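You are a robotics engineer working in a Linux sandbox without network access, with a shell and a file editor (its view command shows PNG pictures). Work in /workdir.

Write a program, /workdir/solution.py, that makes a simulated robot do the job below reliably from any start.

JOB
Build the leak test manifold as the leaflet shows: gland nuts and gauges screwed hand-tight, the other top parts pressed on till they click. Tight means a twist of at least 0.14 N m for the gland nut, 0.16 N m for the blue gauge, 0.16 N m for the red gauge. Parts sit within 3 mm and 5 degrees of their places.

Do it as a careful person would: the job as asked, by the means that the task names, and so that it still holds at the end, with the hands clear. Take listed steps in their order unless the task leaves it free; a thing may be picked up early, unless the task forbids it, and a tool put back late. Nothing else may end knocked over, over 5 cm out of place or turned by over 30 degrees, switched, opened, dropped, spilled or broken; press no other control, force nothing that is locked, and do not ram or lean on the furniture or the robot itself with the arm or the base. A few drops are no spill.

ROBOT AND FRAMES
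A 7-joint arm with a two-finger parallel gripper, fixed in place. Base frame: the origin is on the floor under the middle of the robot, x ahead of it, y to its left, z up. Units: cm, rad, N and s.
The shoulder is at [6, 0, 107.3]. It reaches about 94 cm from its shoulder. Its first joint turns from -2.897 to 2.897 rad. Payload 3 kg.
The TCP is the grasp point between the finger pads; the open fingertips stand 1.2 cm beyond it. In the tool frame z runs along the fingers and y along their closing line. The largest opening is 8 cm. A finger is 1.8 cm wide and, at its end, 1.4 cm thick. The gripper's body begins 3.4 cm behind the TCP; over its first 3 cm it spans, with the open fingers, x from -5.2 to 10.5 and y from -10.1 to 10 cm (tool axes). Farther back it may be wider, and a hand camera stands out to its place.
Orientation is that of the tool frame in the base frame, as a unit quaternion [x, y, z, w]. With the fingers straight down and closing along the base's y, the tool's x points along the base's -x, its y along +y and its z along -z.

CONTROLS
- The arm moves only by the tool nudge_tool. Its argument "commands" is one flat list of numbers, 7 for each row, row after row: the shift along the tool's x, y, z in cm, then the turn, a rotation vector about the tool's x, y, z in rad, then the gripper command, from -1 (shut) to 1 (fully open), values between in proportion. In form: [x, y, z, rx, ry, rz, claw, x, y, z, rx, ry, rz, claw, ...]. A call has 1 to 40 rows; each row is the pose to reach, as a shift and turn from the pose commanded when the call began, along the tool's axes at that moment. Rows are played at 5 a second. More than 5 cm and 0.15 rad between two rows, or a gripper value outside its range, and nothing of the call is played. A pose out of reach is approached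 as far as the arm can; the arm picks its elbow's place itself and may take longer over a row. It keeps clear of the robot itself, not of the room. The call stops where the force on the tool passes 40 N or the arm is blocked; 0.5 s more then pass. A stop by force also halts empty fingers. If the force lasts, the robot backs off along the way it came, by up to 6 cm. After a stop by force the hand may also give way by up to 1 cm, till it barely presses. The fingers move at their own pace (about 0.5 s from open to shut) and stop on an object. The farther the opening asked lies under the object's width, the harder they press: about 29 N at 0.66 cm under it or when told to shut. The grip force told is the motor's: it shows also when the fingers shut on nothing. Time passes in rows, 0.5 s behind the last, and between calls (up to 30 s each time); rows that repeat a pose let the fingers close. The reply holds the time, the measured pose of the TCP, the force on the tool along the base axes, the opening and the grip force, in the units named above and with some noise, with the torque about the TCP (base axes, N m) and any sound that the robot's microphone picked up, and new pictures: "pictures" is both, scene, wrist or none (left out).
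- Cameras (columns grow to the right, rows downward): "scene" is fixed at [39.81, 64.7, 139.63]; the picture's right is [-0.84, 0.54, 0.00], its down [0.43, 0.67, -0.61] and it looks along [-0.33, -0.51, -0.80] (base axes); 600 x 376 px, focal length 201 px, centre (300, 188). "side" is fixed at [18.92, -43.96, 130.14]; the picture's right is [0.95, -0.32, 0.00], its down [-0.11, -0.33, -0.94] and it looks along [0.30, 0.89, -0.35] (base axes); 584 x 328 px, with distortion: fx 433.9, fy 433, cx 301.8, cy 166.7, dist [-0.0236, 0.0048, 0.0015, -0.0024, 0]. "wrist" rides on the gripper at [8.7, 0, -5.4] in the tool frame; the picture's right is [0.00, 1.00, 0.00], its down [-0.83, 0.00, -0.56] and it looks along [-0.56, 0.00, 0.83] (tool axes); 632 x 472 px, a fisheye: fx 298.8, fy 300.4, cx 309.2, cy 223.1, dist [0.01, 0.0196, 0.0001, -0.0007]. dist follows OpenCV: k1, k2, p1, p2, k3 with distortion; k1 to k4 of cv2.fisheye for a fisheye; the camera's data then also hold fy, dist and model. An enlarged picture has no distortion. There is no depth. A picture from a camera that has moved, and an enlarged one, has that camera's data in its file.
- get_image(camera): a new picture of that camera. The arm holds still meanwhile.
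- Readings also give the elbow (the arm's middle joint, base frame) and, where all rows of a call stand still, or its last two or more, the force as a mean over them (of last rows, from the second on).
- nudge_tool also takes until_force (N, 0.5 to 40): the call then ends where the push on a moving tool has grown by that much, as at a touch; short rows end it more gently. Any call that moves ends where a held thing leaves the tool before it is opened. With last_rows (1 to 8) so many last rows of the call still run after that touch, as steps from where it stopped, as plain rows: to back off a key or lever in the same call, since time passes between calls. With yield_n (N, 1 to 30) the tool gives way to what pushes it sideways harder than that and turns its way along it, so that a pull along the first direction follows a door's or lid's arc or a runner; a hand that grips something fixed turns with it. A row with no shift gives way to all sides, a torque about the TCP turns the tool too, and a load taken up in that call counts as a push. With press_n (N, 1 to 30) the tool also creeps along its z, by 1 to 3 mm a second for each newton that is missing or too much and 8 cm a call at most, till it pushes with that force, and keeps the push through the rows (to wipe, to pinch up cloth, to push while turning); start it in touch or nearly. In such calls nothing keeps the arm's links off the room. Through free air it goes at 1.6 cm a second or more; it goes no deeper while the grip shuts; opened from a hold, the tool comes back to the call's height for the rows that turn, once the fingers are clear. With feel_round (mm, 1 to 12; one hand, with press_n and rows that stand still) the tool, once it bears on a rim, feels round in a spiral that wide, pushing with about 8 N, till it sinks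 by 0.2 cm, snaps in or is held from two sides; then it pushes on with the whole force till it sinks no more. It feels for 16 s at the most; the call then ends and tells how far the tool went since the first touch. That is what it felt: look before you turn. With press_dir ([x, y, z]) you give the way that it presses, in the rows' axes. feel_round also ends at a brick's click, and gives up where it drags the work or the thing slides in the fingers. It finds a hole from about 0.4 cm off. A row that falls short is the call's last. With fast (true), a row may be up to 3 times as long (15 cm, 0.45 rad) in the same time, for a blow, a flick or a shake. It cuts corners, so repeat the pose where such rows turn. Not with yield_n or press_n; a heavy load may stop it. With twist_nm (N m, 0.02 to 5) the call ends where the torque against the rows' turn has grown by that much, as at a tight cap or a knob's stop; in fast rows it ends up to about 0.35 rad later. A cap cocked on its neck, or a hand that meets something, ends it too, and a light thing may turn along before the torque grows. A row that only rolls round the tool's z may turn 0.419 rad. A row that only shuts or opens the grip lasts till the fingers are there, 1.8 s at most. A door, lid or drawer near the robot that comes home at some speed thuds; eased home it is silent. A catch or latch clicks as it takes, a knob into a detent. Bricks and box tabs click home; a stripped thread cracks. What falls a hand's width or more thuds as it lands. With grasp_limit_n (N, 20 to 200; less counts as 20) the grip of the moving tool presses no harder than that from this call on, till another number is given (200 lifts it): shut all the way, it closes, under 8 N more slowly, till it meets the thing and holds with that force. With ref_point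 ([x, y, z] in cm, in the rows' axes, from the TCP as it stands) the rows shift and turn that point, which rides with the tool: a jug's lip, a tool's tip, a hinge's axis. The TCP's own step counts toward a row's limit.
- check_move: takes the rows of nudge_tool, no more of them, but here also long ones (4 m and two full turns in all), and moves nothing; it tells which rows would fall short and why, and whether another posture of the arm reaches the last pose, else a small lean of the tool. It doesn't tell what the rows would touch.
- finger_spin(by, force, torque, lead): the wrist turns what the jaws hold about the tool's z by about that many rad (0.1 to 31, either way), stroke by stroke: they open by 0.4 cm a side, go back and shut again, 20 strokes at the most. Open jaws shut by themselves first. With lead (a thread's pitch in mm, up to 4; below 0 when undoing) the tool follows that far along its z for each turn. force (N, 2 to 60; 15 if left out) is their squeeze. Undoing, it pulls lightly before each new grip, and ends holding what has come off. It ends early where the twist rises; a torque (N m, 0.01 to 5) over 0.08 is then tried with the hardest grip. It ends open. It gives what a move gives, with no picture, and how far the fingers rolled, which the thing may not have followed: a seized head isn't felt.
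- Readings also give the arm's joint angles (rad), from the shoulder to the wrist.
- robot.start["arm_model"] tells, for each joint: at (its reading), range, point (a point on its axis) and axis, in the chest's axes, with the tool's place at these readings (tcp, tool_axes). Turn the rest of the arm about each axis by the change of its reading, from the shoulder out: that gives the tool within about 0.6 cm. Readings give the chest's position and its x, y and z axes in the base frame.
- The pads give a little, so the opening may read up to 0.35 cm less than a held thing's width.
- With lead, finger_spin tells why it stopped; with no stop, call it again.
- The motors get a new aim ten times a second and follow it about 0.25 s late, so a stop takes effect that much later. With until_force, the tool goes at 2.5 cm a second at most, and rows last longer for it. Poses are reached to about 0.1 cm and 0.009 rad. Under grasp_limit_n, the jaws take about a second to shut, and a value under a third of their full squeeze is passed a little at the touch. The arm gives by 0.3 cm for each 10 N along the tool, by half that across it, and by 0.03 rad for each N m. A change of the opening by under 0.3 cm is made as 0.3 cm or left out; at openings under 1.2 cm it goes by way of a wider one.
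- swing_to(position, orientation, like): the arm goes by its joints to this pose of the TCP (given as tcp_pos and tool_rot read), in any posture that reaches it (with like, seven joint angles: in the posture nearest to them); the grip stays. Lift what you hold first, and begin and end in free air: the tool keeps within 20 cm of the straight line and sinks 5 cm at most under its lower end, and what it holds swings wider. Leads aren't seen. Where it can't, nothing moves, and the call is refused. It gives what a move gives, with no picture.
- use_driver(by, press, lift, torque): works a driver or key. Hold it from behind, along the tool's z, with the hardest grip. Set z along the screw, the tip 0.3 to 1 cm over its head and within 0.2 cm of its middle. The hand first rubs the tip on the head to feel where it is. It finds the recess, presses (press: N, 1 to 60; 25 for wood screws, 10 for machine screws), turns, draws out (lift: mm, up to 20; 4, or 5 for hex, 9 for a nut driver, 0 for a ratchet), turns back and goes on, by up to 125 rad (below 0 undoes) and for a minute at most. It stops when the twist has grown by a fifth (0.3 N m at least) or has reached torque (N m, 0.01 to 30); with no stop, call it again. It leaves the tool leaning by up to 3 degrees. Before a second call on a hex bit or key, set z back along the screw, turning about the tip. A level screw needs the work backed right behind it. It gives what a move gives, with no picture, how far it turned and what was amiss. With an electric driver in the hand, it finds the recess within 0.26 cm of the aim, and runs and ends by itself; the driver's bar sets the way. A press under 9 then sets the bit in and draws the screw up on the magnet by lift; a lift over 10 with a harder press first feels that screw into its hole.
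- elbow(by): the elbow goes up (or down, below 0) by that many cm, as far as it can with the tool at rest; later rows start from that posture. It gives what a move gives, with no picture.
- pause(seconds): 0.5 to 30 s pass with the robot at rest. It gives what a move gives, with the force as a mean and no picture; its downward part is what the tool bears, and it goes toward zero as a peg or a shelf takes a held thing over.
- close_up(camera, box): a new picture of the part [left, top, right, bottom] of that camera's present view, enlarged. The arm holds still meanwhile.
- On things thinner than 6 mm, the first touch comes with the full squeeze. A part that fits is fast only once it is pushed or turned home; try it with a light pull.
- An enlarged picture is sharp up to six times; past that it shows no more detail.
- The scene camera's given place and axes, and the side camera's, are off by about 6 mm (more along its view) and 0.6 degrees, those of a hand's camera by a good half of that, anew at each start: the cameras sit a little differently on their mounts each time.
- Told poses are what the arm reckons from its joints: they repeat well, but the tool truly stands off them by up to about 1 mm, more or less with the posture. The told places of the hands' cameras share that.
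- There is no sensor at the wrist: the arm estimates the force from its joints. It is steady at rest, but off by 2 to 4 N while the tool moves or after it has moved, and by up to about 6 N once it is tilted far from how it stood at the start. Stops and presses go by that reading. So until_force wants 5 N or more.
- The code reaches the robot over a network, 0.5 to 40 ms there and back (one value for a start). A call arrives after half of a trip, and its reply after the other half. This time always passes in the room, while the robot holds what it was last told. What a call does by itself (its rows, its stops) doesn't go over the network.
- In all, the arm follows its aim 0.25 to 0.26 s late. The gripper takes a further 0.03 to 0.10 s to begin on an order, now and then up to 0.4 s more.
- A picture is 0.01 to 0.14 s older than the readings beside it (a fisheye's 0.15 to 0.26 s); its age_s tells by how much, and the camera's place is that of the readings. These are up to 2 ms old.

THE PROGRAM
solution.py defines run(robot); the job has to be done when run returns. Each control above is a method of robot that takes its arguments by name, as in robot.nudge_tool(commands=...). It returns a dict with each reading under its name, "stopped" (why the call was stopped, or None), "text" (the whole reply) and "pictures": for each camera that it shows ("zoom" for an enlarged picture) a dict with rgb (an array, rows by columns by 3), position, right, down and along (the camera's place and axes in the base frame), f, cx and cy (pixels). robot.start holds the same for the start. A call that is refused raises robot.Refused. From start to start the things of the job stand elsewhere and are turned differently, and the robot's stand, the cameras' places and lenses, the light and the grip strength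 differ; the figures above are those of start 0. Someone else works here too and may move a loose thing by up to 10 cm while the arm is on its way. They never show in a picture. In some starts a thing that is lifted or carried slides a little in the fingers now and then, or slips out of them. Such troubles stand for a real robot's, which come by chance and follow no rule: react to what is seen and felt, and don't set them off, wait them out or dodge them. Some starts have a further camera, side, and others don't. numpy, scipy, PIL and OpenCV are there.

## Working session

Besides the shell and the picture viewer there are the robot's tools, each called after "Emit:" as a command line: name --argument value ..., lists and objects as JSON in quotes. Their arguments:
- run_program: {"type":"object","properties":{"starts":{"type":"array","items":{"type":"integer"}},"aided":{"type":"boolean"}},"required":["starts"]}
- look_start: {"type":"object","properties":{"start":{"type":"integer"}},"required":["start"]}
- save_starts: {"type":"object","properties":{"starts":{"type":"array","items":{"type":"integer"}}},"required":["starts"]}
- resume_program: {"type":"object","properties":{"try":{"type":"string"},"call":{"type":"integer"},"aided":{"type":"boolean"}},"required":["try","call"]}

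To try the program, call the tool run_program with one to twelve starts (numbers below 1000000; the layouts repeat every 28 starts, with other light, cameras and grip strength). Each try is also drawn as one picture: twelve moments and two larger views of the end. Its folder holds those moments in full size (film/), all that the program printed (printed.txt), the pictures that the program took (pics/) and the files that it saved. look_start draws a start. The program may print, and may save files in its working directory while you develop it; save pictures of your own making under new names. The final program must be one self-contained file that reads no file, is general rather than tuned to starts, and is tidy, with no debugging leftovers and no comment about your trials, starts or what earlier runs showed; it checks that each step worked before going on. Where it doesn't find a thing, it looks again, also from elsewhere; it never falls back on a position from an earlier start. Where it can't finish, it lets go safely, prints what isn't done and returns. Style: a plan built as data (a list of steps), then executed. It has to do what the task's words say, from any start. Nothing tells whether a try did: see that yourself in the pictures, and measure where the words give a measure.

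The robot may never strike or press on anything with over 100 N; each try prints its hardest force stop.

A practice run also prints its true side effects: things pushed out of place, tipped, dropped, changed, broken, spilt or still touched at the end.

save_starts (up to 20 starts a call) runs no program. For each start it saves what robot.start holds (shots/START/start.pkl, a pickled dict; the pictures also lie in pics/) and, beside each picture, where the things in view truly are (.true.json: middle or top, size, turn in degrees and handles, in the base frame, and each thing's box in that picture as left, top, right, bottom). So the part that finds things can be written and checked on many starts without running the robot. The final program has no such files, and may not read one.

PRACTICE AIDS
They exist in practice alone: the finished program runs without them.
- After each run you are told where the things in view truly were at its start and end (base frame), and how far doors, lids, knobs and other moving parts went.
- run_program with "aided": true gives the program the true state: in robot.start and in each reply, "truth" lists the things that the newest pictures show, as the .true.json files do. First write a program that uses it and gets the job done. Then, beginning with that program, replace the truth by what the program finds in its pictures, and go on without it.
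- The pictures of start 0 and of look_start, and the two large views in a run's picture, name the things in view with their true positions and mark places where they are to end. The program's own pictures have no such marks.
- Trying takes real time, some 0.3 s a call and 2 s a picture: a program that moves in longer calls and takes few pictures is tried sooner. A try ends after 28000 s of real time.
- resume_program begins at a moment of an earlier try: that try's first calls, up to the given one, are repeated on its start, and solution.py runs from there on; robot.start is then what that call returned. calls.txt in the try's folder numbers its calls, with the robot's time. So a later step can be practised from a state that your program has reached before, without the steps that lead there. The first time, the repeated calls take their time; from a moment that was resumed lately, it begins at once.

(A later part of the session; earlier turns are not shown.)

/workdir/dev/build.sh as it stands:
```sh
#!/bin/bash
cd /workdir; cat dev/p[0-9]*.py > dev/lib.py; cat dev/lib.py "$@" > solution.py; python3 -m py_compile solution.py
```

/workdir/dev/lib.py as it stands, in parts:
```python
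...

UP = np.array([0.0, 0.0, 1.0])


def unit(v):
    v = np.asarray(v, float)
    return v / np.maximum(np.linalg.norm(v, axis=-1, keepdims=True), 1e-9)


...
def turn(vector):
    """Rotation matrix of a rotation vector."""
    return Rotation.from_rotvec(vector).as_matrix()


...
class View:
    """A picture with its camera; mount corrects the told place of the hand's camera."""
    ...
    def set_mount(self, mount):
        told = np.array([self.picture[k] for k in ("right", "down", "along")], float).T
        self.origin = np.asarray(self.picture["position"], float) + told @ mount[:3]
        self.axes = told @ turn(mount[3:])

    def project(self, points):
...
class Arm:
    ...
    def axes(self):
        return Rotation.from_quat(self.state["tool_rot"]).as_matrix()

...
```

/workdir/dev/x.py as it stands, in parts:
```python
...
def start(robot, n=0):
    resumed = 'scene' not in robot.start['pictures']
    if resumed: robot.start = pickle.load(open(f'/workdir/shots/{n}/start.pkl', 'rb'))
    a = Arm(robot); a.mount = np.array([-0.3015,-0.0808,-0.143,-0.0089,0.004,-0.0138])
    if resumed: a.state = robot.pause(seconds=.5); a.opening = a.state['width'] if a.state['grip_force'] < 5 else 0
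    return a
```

View /workdir/runs/014_start0/shots.png

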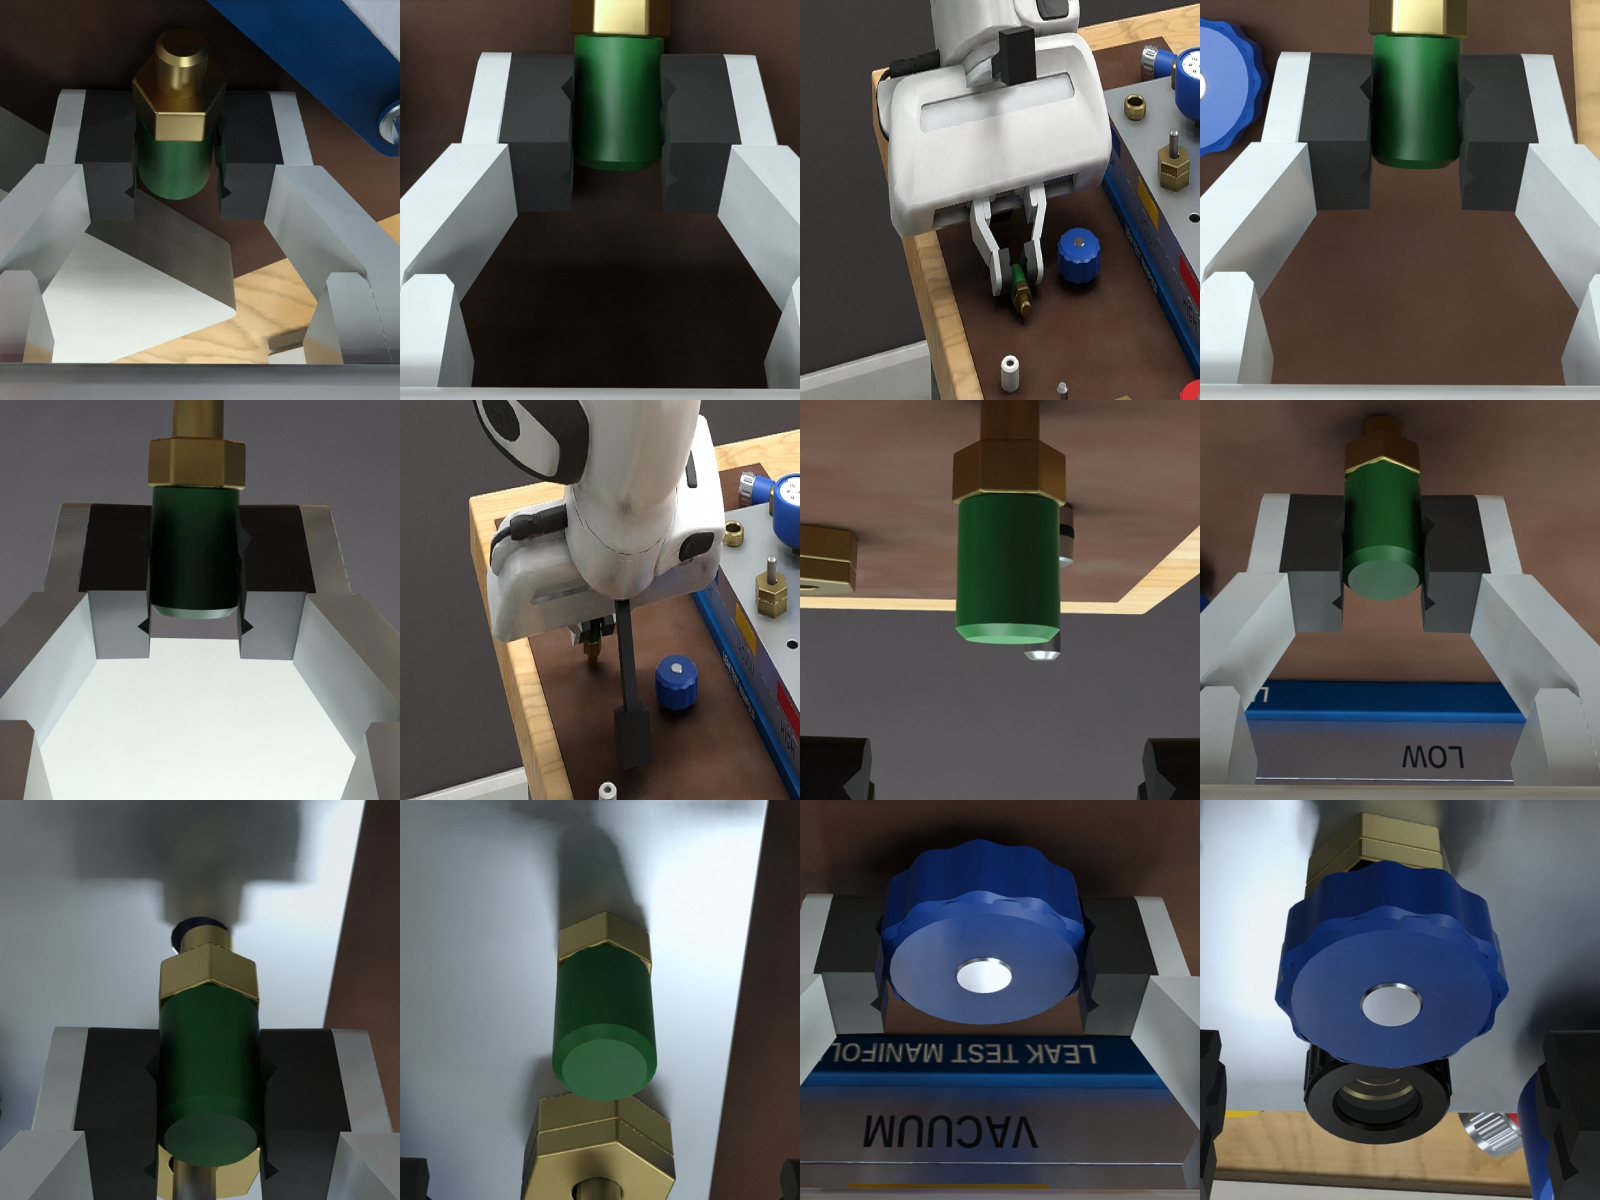

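```bash
cd /workdir
cat > dev/p2_find.py <<'E'


def sample(image, pixels):
    """An image's values at an array of pixel positions."""
    flat = np.clip(pixels.reshape(-1, 2), -9, 9999).astype(np.float32)
    padded = np.resize(flat, (len(flat) // 1024 + 1, 1024, 2))
    values = cv2.remap(image, padded, None, cv2.INTER_LINEAR, borderMode=cv2.BORDER_REPLICATE)
    return values.reshape(-1, *image.shape[2:])[:len(flat)].reshape(pixels.shape[:-1] + image.shape[2:])


def band(value, low, high, soft):
    """1 between low and high, fading to 0 over soft."""
    return np.clip(np.minimum(value - low, high - value) / soft + 1.0, 0.0, 1.0)


def colour_classes(rgb):
    """How much each pixel looks like each material."""
    hue, sat, val = np.moveaxis(cv2.cvtColor(rgb.astype(np.float32) / 255, cv2.COLOR_RGB2HSV), -1, 0)
    hue = np.where(hue > 300, hue - 360, hue)
    return dict(mat=band(hue, 2, 28, 8) * band(sat, 0.22, 0.6, 0.1) * band(val, 0.1, 0.55, 0.1),
                wood=band(hue, 22, 42, 6) * band(sat, 0.28, 0.62, 0.1) * band(val, 0.6, 1, 0.12),
                blue=band(hue, 195, 235, 15) * band(sat, 0.6, 1, 0.2) * band(val, 0.1, 1, 0.05),
                plain=band(sat, 0, 0.2, 0.12))


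def ground_grid(centre, half, step, height):
    ticks = np.arange(-half, half + step / 2, step)
    x, y = np.meshgrid(centre[0] + ticks, centre[1] + ticks, indexing="ij")
    return np.stack([x, y, np.full_like(x, height)], -1)


def box_kernel(half, yaw, step, size):
    grid = ground_grid((0, 0), size, step, 0) @ turn([0, 0, yaw])
    return (band(grid[..., 0], -half[0], half[0], step) * band(grid[..., 1], -half[1], half[1], step)).astype(np.float32)


def spot_manifold(views, centre, half, step):
    """The place that looks most like a grey block with a blue foot on the brown mat: score, place, yaw."""
    grid = ground_grid(centre, half, step, BENCH + 2.0)
    maps = []
    for view in views:
        seen = view.sees(grid)
        classes = colour_classes(sample(view.rgb, view.project(grid)))
        maps.append({name: (value * seen).astype(np.float32) for name, value in classes.items()})
    best = (-np.inf, None, None)
    for yaw in np.arange(0, np.pi, step / 12):
        inner, foot, outer = (box_kernel(h, yaw, step, 24) for h in ((11.5, 3.5), (15.5, 7.0), (21.0, 11.0)))
        inner, foot, outer = (k / k.sum() for k in (inner, foot - inner, outer - foot))
        score = 0.0
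        for m in maps:
            plate, blue, mat = (cv2.filter2D(image, -1, kernel, borderType=cv2.BORDER_CONSTANT) for image, kernel in (
                (m["plain"] + m["blue"] / 2 - m["mat"] - m["wood"], inner), (m["blue"], foot), (m["mat"], outer)))
            score = score + np.maximum(plate, 0) * np.sqrt(np.clip(blue, 0, 0.25)) * np.maximum(mat, 0)
        at = np.unravel_index(score.argmax(), score.shape)
        best = max(best, (score[at], grid[at], yaw), key=lambda found: found[0])
    return best
E
python3 - <<'E'
s=open('dev/p0_geometry.py').read()
s=s.replace('UP = np.array([0.0, 0.0, 1.0])\n','UP = np.array([0.0, 0.0, 1.0])\nBENCH = 84.0\n')
s+='''
    def sees(self, points, margin=1.0):
        pixels = self.project(points)
        size = np.array(self.rgb.shape[1::-1])
        ahead = unit(points - self.origin) @ self.axes[:, 2] > 0.35
        return ahead & np.all((pixels > margin) & (pixels < size - 1 - margin), axis=-1)
'''
open('dev/p0_geometry.py','w').write(s)
E
dev/build.sh; cat > dev/t1.py <<'E'
from lib import *
import pickle,time
ims=[]
for s in range(32):
    d=pickle.load(open(f'../shots/{s}/start.pkl','rb')); V={k:View(p) for k,p in d['pictures'].items()}
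    t=time.time(); sc,c,yaw=spot_manifold(list(V.values()),(6,0),95,1.0)
    each=[spot_manifold([v],(6,0),95,1.0) for v in V.values()]
    print(s,round(sc,3),c[:2],round(np.degrees(yaw)),[(round(float(e[0]),3),round(float(np.linalg.norm(e[1]-c)))) for e in each])
    g=ground_grid((0,0),30,.3,0)@turn([0,0,yaw]).T+c
    v=list(V.values())[int(np.argmax([e[0] for e in each]))]
    ims.append(sample(v.rgb,v.project(g))[...,::-1])
cv2.imwrite('../pics/m.png',np.vstack([np.hstack(ims[k*8:k*8+8]) for k in range(4)])[::1,::1])
E
cd dev; time python3 t1.py
```

```text
0 0.497 [58. 37.] 91 [(0.19, 1), (0.177, 1), (0.189, 1)]
1 0.569 [51. 32.] 138 [(0.234, 1), (0.233, 1), (0.17, 3)]
2 0.544 [44. 42.] 91 [(0.173, 1), (0.281, 0), (0.151, 3)]
3 0.409 [15. 54.] 134 [(0.237, 1), (0.031, 66), (0.188, 1)]
4 0.471 [68. 32.] 86 [(0.166, 0), (0.176, 0), (0.131, 1)]
5 0.556 [59. 38.] 95 [(0.194, 1), (0.213, 1), (0.188, 1)]
6 0.457 [63. 37.] 91 [(0.197, 1), (0.148, 1), (0.139, 1)]
7 0.598 [32. 59.] 5 [(0.266, 1), (0.183, 0), (0.175, 1)]
8 0.54 [60. 42.] 91 [(0.157, 1), (0.21, 0), (0.184, 1)]
9 0.668 [19. 64.] 138 [(0.3, 1), (0.209, 1), (0.196, 1)]
10 0.411 [29. 54.] 134 [(0.209, 1), (0.064, 2), (0.172, 1)]
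11 0.527 [38. 50.] 43 [(0.025, 0), (0.316, 0), (0.197, 1)]
12 0.438 [ 71. -19.] 43 [(0.22, 0), (0.104, 1), (0.132, 2)]
13 0.492 [58. 33.] 86 [(0.215, 0), (0.148, 1), (0.16, 1)]
14 0.51 [ 38. -53.] 0 [(0.222, 1), (0.131, 1), (0.176, 1)]
15 0.586 [58. 42.] 86 [(0.249, 1), (0.249, 1), (0.144, 3)]
16 0.528 [69. 33.] 91 [(0.164, 1), (0.203, 1), (0.188, 0)]
17 0.575 [58. 40.] 134 [(0.254, 1), (0.162, 1), (0.196, 0)]
18 0.581 [60. 33.] 91 [(0.254, 2), (0.215, 1), (0.186, 1)]
19 0.481 [59. 43.] 95 [(0.196, 1), (0.143, 2), (0.173, 1)]
20 0.644 [54. 43.] 91 [(0.248, 1), (0.243, 1), (0.181, 2)]
21 0.491 [60. 43.] 91 [(0.082, 3), (0.228, 0), (0.207, 1)]
22 0.704 [57. 43.] 0 [(0.342, 0), (0.208, 0), (0.185, 2)]
23 0.413 [73. 32.] 86 [(0.148, 2), (0.134, 1), (0.166, 2)]
24 0.513 [60. 37.] 91 [(0.192, 1), (0.208, 1), (0.137, 1)]
25 0.566 [37. 40.] 134 [(0.234, 0), (0.182, 0), (0.165, 1)]
26 0.524 [71. 11.] 134 [(0.161, 2), (0.222, 0), (0.183, 0)]
27 0.415 [36. 48.] 138 [(0.194, 1), (0.095, 1), (0.163, 1)]
28 0.555 [59. 38.] 91 [(0.219, 0), (0.196, 1), (0.156, 2)]
29 0.59 [50. 33.] 134 [(0.245, 0), (0.189, 1), (0.177, 0)]
30 0.547 [44. 42.] 91 [(0.188, 2), (0.197, 0), (0.191, 1)]
31 0.651 [14. 54.] 134 [(0.273, 0), (0.245, 1), (0.167, 1)]
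real	0m35.500s
user	0m35.321s
sys	0m0.230s
```

```bash
cd /workdir/dev; cat > t2.py <<'E'
from lib import *
import pickle,json
im=np.full((560,900,3),255,'u1'); out={}; ims=[]
for s in range(28):
    d=pickle.load(open(f'../shots/{s}/start.pkl','rb')); V={k:View(p) for k,p in d['pictures'].items()}
    sc,c,yaw=spot_manifold(list(V.values()),(6,0),95,1.0)
    th=json.load(open(f'../shots/{s}/pics/000_scene.true.json'))['things']
    P=np.array([t['centre'] for t in th]); q=(P-c)@turn([0,0,yaw])
    if q[:,1].mean()>0: yaw+=np.pi; q=(P-c)@turn([0,0,yaw])
    out[s]=(c,yaw); print(s,((np.array([6,0,0])-c)@turn([0,0,yaw]))[:2].round(),end='; ')
    for t,p in zip(th,q):
        col=(255,0,0) if 'gauge' in t['name'] else (0,0,255) if t['tilt']>30 else (0,0,0)
        cv2.circle(im,(int(450+p[0]*10),int(250-p[1]*10)),3,col,-1)
cv2.rectangle(im,(300,190),(600,310),(0,200,0)); 
for g in range(-40,41,10): cv2.putText(im,str(g),(440+g*10,550),0,.4,0); cv2.putText(im,str(g),(2,254-g*10),0,.4,0)
pickle.dump(out,open('coarse.pkl','wb'))
cv2.imwrite('../pics/m.png',im)
o=pickle.load(open('../runs/007_start0/hand.pkl','rb'))
import json
def load(f):
    p=json.load(open(f+'.json')); p['rgb']=cv2.imread(f+'.png')[...,::-1]; return View(p)
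def tri(obs):
    return least_squares(lambda x:np.concatenate([v.project(x)-u for v,u in obs]),[80,40,95]).x.round(1)
side=load('../start0/pics/000_side'); w=load('../runs/004_start0/pics/007_wrist'); w.set_mount(np.array([-0.3015,-0.0808,-0.143,-0.0089,0.004,-0.0138]))
f=lambda x,y:np.array([(x-692)/.8475,(y-600)/.8475])
print(); print('topL',tri([(side,(448,85)),(w,f(1052,899))]),'topR',tri([(side,(573,123)),(w,f(785,882))]),'botR',tri([(side,(488,262)),(w,f(797,694))]))
E
python3 t2.py
```

```text
0 [ 36. -52.]; 1 [-12. -54.]; 2 [ 42. -39.]; 3 [ 33. -44.]; 4 [ 36. -60.]; 5 [ 33. -56.]; 6 [ 36. -57.]; 7 [-31. -57.]; 8 [ 41. -55.]; 9 [ 33. -57.]; 10 [ 23. -54.]; 11 [-57. -15.]; 12 [ 35. -58.]; 13 [ 37. -50.]; 14 [ 32. -53.]; 15 [ 46. -49.]; 16 [ 32. -63.]; 17 [ -7. -65.]; 18 [ 32. -54.]; 19 [ 38. -57.]; 20 [ 42. -49.]; 21 [ 42. -55.]; 22 [-51. -43.]; 23 [ 37. -65.]; 24 [ 36. -54.]; 25 [  8. -50.]; 26 [-37. -55.]; 27 [  9. -56.]; 
topL [ 94.5  55.  110.1] topR [ 88.4  10.7 110.4] botR [74.7 11.8 83.5]
```

View /workdir/pics/m.png

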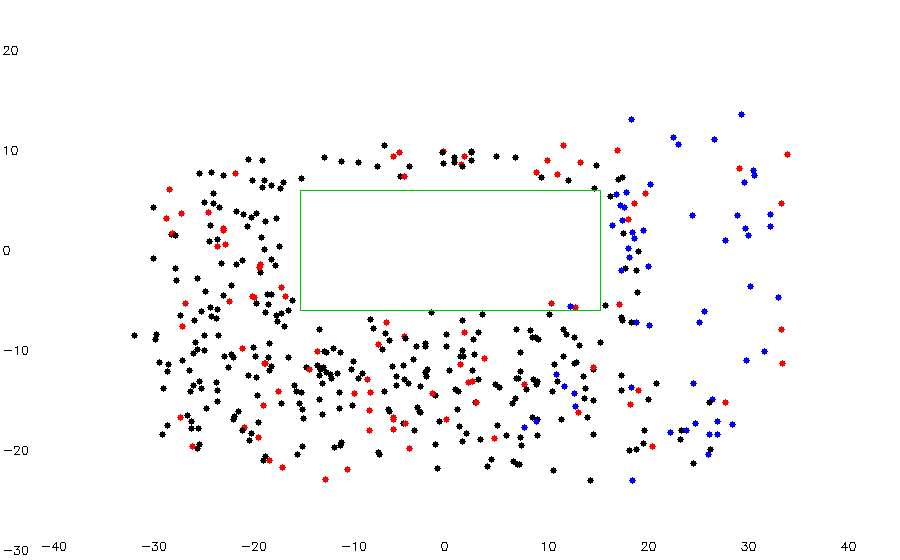

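```bash
cd /workdir && ls -la . dev runs | head -100 && cat dev/build.sh
```

```text
.:
total 56
drwxr-xr-x  8 agent agent  4096 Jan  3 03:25 .
drwxr-xr-x 22 root  root   4096 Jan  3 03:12 ..
drwxr-xr-x  2 agent agent  4096 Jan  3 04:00 __pycache__
drwxr-xr-x  2 agent agent  4096 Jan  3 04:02 dev
-rw-r--r--  1 agent agent   291 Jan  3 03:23 ov.py
drwxr-xr-x  2 agent agent  4096 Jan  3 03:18 pics
drwxr-xr-x 14 agent agent  4096 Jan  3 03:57 runs
drwxr-xr-x 34 agent agent  4096 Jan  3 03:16 shots
-rw-r--r--  1 agent agent 11354 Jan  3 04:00 solution.py
drwxr-xr-x  3 agent agent  4096 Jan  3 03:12 start0

dev:
total 96
drwxr-xr-x 2 agent agent  4096 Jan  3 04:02 .
drwxr-xr-x 8 agent agent  4096 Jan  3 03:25 ..
-rw-r--r-- 1 agent agent  1085 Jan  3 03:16 base.py
-rwxr-xr-x 1 agent agent   127 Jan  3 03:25 build.sh
-rw-r--r-- 1 agent agent  2289 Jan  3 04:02 coarse.pkl
-rw-r--r-- 1 agent agent  1577 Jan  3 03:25 e1.py
-rw-r--r-- 1 agent agent  1480 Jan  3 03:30 e2.py
-rw-r--r-- 1 agent agent  1454 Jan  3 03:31 e3.py
-rw-r--r-- 1 agent agent  2053 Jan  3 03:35 e4.py
-rw-r--r-- 1 agent agent  2835 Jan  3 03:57 e5.py
-rw-r--r-- 1 agent agent   908 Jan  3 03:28 g1.py
-rw-r--r-- 1 agent agent  3517 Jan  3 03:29 g2.py
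-rw-r--r-- 1 agent agent  1183 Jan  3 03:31 g3.py
-rw-r--r-- 1 agent agent  1268 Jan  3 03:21 hand.py
-rw-r--r-- 1 agent agent 11354 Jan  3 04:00 lib.py
-rw-r--r-- 1 agent agent  2803 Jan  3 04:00 p0_geometry.py
-rw-r--r-- 1 agent agent  5659 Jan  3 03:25 p1_arm.py
-rw-r--r-- 1 agent agent  2892 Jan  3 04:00 p2_find.py
-rw-r--r-- 1 agent agent   696 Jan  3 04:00 t1.py
-rw-r--r-- 1 agent agent  1633 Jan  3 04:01 t2.py
-rw-r--r-- 1 agent agent  2073 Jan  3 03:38 x.py

runs:
total 56
drwxr-xr-x 14 agent agent 4096 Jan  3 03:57 .
drwxr-xr-x  8 agent agent 4096 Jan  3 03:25 ..
drwxr-xr-x  3 agent agent 4096 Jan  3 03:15 002_start1
drwxr-xr-x  4 agent agent 4096 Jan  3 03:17 004_start0
drwxr-xr-x  4 agent agent 4096 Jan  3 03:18 005_start0
drwxr-xr-x  4 agent agent 4096 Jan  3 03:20 006_start0
drwxr-xr-x  4 agent agent 4096 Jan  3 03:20 007_start0
drwxr-xr-x  4 agent agent 4096 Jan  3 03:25 008_start0
drwxr-xr-x  4 agent agent 4096 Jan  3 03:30 009_start0
drwxr-xr-x  4 agent agent 4096 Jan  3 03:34 010_start0
drwxr-xr-x  4 agent agent 4096 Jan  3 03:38 011_start0
drwxr-xr-x  4 agent agent 4096 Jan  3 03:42 012_start0
drwxr-xr-x  4 agent agent 4096 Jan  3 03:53 013_start0
drwxr-xr-x  4 agent agent 4096 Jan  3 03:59 014_start0
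#!/bin/bash
cd /workdir; cat dev/p[0-9]*.py > dev/lib.py; cat dev/lib.py "$@" > solution.py; python3 -m py_compile solution.py
```

```bash
cd /workdir && cat dev/p0_geometry.py dev/p1_arm.py dev/p2_find.py
```

```text
import cv2
import numpy as np
from scipy import ndimage
from scipy.optimize import least_squares
from scipy.spatial.transform import Rotation

UP = np.array([0.0, 0.0, 1.0])
BENCH = 84.0


def unit(v):
    v = np.asarray(v, float)
    return v / np.maximum(np.linalg.norm(v, axis=-1, keepdims=True), 1e-9)


def dot(a, b):
    return np.sum(a * b, axis=-1)


def turn(vector):
    """Rotation matrix of a rotation vector."""
    return Rotation.from_rotvec(vector).as_matrix()


def heading(angle):
    return np.array([np.cos(angle), np.sin(angle), 0.0])


def wrap(angle, period=2 * np.pi):
    return (angle + period / 2) % period - period / 2


def angle_between(a, b):
    return np.arccos(np.clip(dot(unit(a), unit(b)), -1.0, 1.0))


def swing(a, b):
    """The shortest rotation vector that takes direction a to direction b."""
    return unit(np.cross(a, b)) * angle_between(a, b)


def hand_down(yaw, lean=0.0):
    """Tool axes with the camera looking toward yaw; lean > 0 lifts the camera's side."""
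    c, s = np.cos(yaw), np.sin(yaw)
    return np.array([[-c, -s, 0.0], [-s, c, 0.0], [0.0, 0.0, -1.0]]) @ turn([0.0, lean, 0.0])


class View:
    """A picture with its camera; mount corrects the told place of the hand's camera."""

    def __init__(self, picture, mount=None):
        self.picture = picture
        self.rgb = picture["rgb"]
        self.set_mount(np.zeros(6) if mount is None else mount)

    def set_mount(self, mount):
        told = np.array([self.picture[k] for k in ("right", "down", "along")], float).T
        self.origin = np.asarray(self.picture["position"], float) + told @ mount[:3]
        self.axes = told @ turn(mount[3:])

    def project(self, points):
        pic = self.picture
        q = (np.asarray(points, float) - self.origin) @ self.axes
        depth = np.maximum(q[..., 2], 1e-3)
        x, y = q[..., 0] / depth, q[..., 1] / depth
        r2 = x * x + y * y
        if pic.get("model") == "fisheye":
            r = np.sqrt(r2) + 1e-9
            t = np.arctan(r)
            scale = t * np.polyval([*pic["dist"][::-1], 1.0], t * t) / r
            x, y = x * scale, y * scale
        elif "dist" in pic:
            k1, k2, p1, p2, k3 = pic["dist"]
            scale = np.polyval([k3, k2, k1, 1.0], np.minimum(r2, 2.0))
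            x, y = (x * scale + 2 * p1 * x * y + p2 * (r2 + 2 * x * x),
                    y * scale + p1 * (r2 + 2 * y * y) + 2 * p2 * x * y)
        return np.stack([x * pic["f"] + pic["cx"], y * pic.get("fy", pic["f"]) + pic["cy"]], -1)

    def sees(self, points, margin=1.0):
        pixels = self.project(points)
        size = np.array(self.rgb.shape[1::-1])
        ahead = unit(points - self.origin) @ self.axes[:, 2] > 0.35
        return ahead & np.all((pixels > margin) & (pixels < size - 1 - margin), axis=-1)


class Arm:
    """The robot's moves, given as poses of the TCP in the base frame."""

    def __init__(self, robot):
        self.robot = robot
        self.state = robot.start
        self.opening = 8.0
        self.mount = np.zeros(6)
        model = robot.start["arm_model"]
        points, axes = np.array(model["point"]), np.array(model["axis"])
        tool = np.array(model["tool_axes"]).T
        self.shoulder = points[0] + robot.start["chest position"]
        self.upper = np.linalg.norm(points[3] - points[1])
        self.fore = np.linalg.norm(points[4] - points[3])
        self.fore_skew = angle_between(points[4] - points[3], axes[4])
        wrist = (points[5] - model["tcp"]) @ tool
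        self.hand_length, self.wrist_offset = -wrist[2], np.hypot(wrist[0], wrist[1])
        self.roll_zero = wrap(model["at"][6] - np.arctan2(-wrist[1], wrist[0]))
        self.ranges = np.array(model["range"])
        self.lens = robot.start["pictures"]["wrist"]
        camera = View(self.lens)
        self.camera_at = (camera.origin - self.position) @ tool
        self.camera_axes = tool.T @ camera.axes

    @property
    def position(self):
        return np.array(self.state["tcp_pos"], float)

    @property
    def axes(self):
        return Rotation.from_quat(self.state["tool_rot"]).as_matrix()

    def posture(self, position, axes):
        """Elbow-up posture for poses: elbow, wrist, stretch left, wrist bend and wrist roll."""
        z = axes[..., 2]
        fore_axis = unit(position - self.hand_length * z - self.shoulder)
        for _ in range(5):
            back = -unit(fore_axis - dot(fore_axis, z)[..., None] * z)
            wrist = position - self.hand_length * z + self.wrist_offset * back
            span = np.linalg.norm(wrist - self.shoulder, axis=-1)
            out = unit(wrist - self.shoulder)
            over = unit(UP - out[..., 2:] * out)
            cosine = (span ** 2 + self.fore ** 2 - self.upper ** 2) / (2 * span * self.fore)
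            dip = np.arccos(np.clip(cosine, -1.0, 1.0))[..., None]
            elbow = wrist - self.fore * (np.cos(dip) * out - np.sin(dip) * over)
            fore_axis = np.cos(dip + self.fore_skew) * out - np.sin(dip + self.fore_skew) * over
        roll = self.roll_zero + np.arctan2(-dot(back, axes[..., 1]), dot(back, axes[..., 0]))
        middle = self.ranges[6].mean()
        return dict(elbow=elbow, wrist=wrist, stretch=self.upper + self.fore - span, span=span,
                    bend=angle_between(fore_axis, z), roll=middle + wrap(roll - middle))

    def nudge(self, rows, **options):
        claw = self.opening / 4.0 - 1.0
        flat = [float(v) for row in rows for v in (*row, claw)]
        self.state = self.robot.nudge_tool(commands=flat, **options)
        return self.state

    def rows(self, poses):
        """Poses as shifts and turns from the present one."""
        p0, r0 = self.position, self.axes
        return [[*((p - p0) @ r0), *Rotation.from_matrix(r0.T @ r).as_rotvec()] for p, r in poses]

    def path(self, position, axes, step):
        """Poses to a goal; far goals are reached round the shoulder, with the wrist's roll in its range."""
        p0, r0 = self.position, self.axes
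        lean = swing(r0[:, 2], axes[:, 2])
        rest = (turn(lean) @ r0).T @ axes
        spin = np.arctan2(rest[1, 0], rest[0, 0])
        a, b = p0 - self.shoulder, position - self.shoulder
        sweep = wrap(np.arctan2(b[1], b[0]) - np.arctan2(a[1], a[0]))
        rolled = self.posture(position, axes)["roll"] - self.state["joint angles"][6]
        spin += 2 * np.pi * np.round((rolled - sweep - spin) / (2 * np.pi))
        length = max(np.linalg.norm(b - a), abs(sweep) * max(np.hypot(*a[:2]), np.hypot(*b[:2])))
        count = int(np.ceil(max(length / step, np.hypot(np.linalg.norm(lean), spin) / 0.13, 1)))
        poses = []
        for t in np.arange(1, count + 1) / count:
            p = p0 + t * (position - p0)
            if abs(sweep) > 0.3:
                radius = (1 - t) * np.hypot(*a[:2]) + t * np.hypot(*b[:2])
                p[:2] = (self.shoulder + radius * heading(np.arctan2(a[1], a[0]) + t * sweep))[:2]
            poses.append((p, turn(t * lean) @ r0 @ turn([0.0, 0.0, t * spin])))
        return poses

    def move(self, position, axes=None, step=3.5, rest=0, **options):
        poses = self.path(np.asarray(position, float), self.axes if axes is None else axes, step)
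        poses += poses[-1:] * rest
        for first in range(0, len(poses), 20):
            self.nudge(self.rows(poses[first:first + 20]), **options)
            if self.state["stopped"]:
                break
        return self.state

    def camera(self):
        """The hand's camera where it is told to be now, without a picture."""
        axes = self.axes @ self.camera_axes
        return View(dict(self.lens, position=self.position + self.axes @ self.camera_at,
                         right=axes[:, 0], down=axes[:, 1], along=axes[:, 2]), self.mount)

    def look(self):
        return View(self.robot.get_image(camera="wrist")["pictures"]["wrist"], self.mount)

    def zoom(self, points, margin=6.0):
        """An enlarged picture that holds these points."""
        pixels = self.camera().project(points).reshape(-1, 2)
        size = np.array(self.lens["rgb"].shape[1::-1])
        half = np.clip(np.ptp(pixels, axis=0).max() / 2 + margin, size[0] / 12, size[1] / 2 - 1)
        middle = np.clip((pixels.min(0) + pixels.max(0)) / 2, half, size - half)
        box = [int(round(v)) for v in (*(middle - half), *(middle + half))]
        return View(self.robot.close_up(camera="wrist", box=box)["pictures"]["zoom"], self.mount)


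def sample(image, pixels):
    """An image's values at an array of pixel positions."""
    flat = np.clip(pixels.reshape(-1, 2), -9, 9999).astype(np.float32)
    padded = np.resize(flat, (len(flat) // 1024 + 1, 1024, 2))
    values = cv2.remap(image, padded, None, cv2.INTER_LINEAR, borderMode=cv2.BORDER_REPLICATE)
    return values.reshape(-1, *image.shape[2:])[:len(flat)].reshape(pixels.shape[:-1] + image.shape[2:])


def band(value, low, high, soft):
    """1 between low and high, fading to 0 over soft."""
    return np.clip(np.minimum(value - low, high - value) / soft + 1.0, 0.0, 1.0)


def colour_classes(rgb):
    """How much each pixel looks like each material."""
    hue, sat, val = np.moveaxis(cv2.cvtColor(rgb.astype(np.float32) / 255, cv2.COLOR_RGB2HSV), -1, 0)
    hue = np.where(hue > 300, hue - 360, hue)
    return dict(mat=band(hue, 2, 28, 8) * band(sat, 0.22, 0.6, 0.1) * band(val, 0.1, 0.55, 0.1),
                wood=band(hue, 22, 42, 6) * band(sat, 0.28, 0.62, 0.1) * band(val, 0.6, 1, 0.12),
                blue=band(hue, 195, 235, 15) * band(sat, 0.6, 1, 0.2) * band(val, 0.1, 1, 0.05),
                plain=band(sat, 0, 0.2, 0.12))


def ground_grid(centre, half, step, height):
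    ticks = np.arange(-half, half + step / 2, step)
    x, y = np.meshgrid(centre[0] + ticks, centre[1] + ticks, indexing="ij")
    return np.stack([x, y, np.full_like(x, height)], -1)


def box_kernel(half, yaw, step, size):
    grid = ground_grid((0, 0), size, step, 0) @ turn([0, 0, yaw])
    return (band(grid[..., 0], -half[0], half[0], step) * band(grid[..., 1], -half[1], half[1], step)).astype(np.float32)


def spot_manifold(views, centre, half, step):
    """The place that looks most like a grey block with a blue foot on the brown mat: score, place, yaw."""
    grid = ground_grid(centre, half, step, BENCH + 2.0)
    maps = []
    for view in views:
        seen = view.sees(grid)
        classes = colour_classes(sample(view.rgb, view.project(grid)))
        maps.append({name: (value * seen).astype(np.float32) for name, value in classes.items()})
    best = (-np.inf, None, None)
    for yaw in np.arange(0, np.pi, step / 12):
        inner, foot, outer = (box_kernel(h, yaw, step, 24) for h in ((11.5, 3.5), (15.5, 7.0), (21.0, 11.0)))
        inner, foot, outer = (k / k.sum() for k in (inner, foot - inner, outer - foot))
        score = 0.0
        for m in maps:
            plate, blue, mat = (cv2.filter2D(image, -1, kernel, borderType=cv2.BORDER_CONSTANT) for image, kernel in (
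                (m["plain"] + m["blue"] / 2 - m["mat"] - m["wood"], inner), (m["blue"], foot), (m["mat"], outer)))
            score = score + np.maximum(plate, 0) * np.sqrt(np.clip(blue, 0, 0.25)) * np.maximum(mat, 0)
        at = np.unravel_index(score.argmax(), score.shape)
        best = max(best, (score[at], grid[at], yaw), key=lambda found: found[0])
    return best
```

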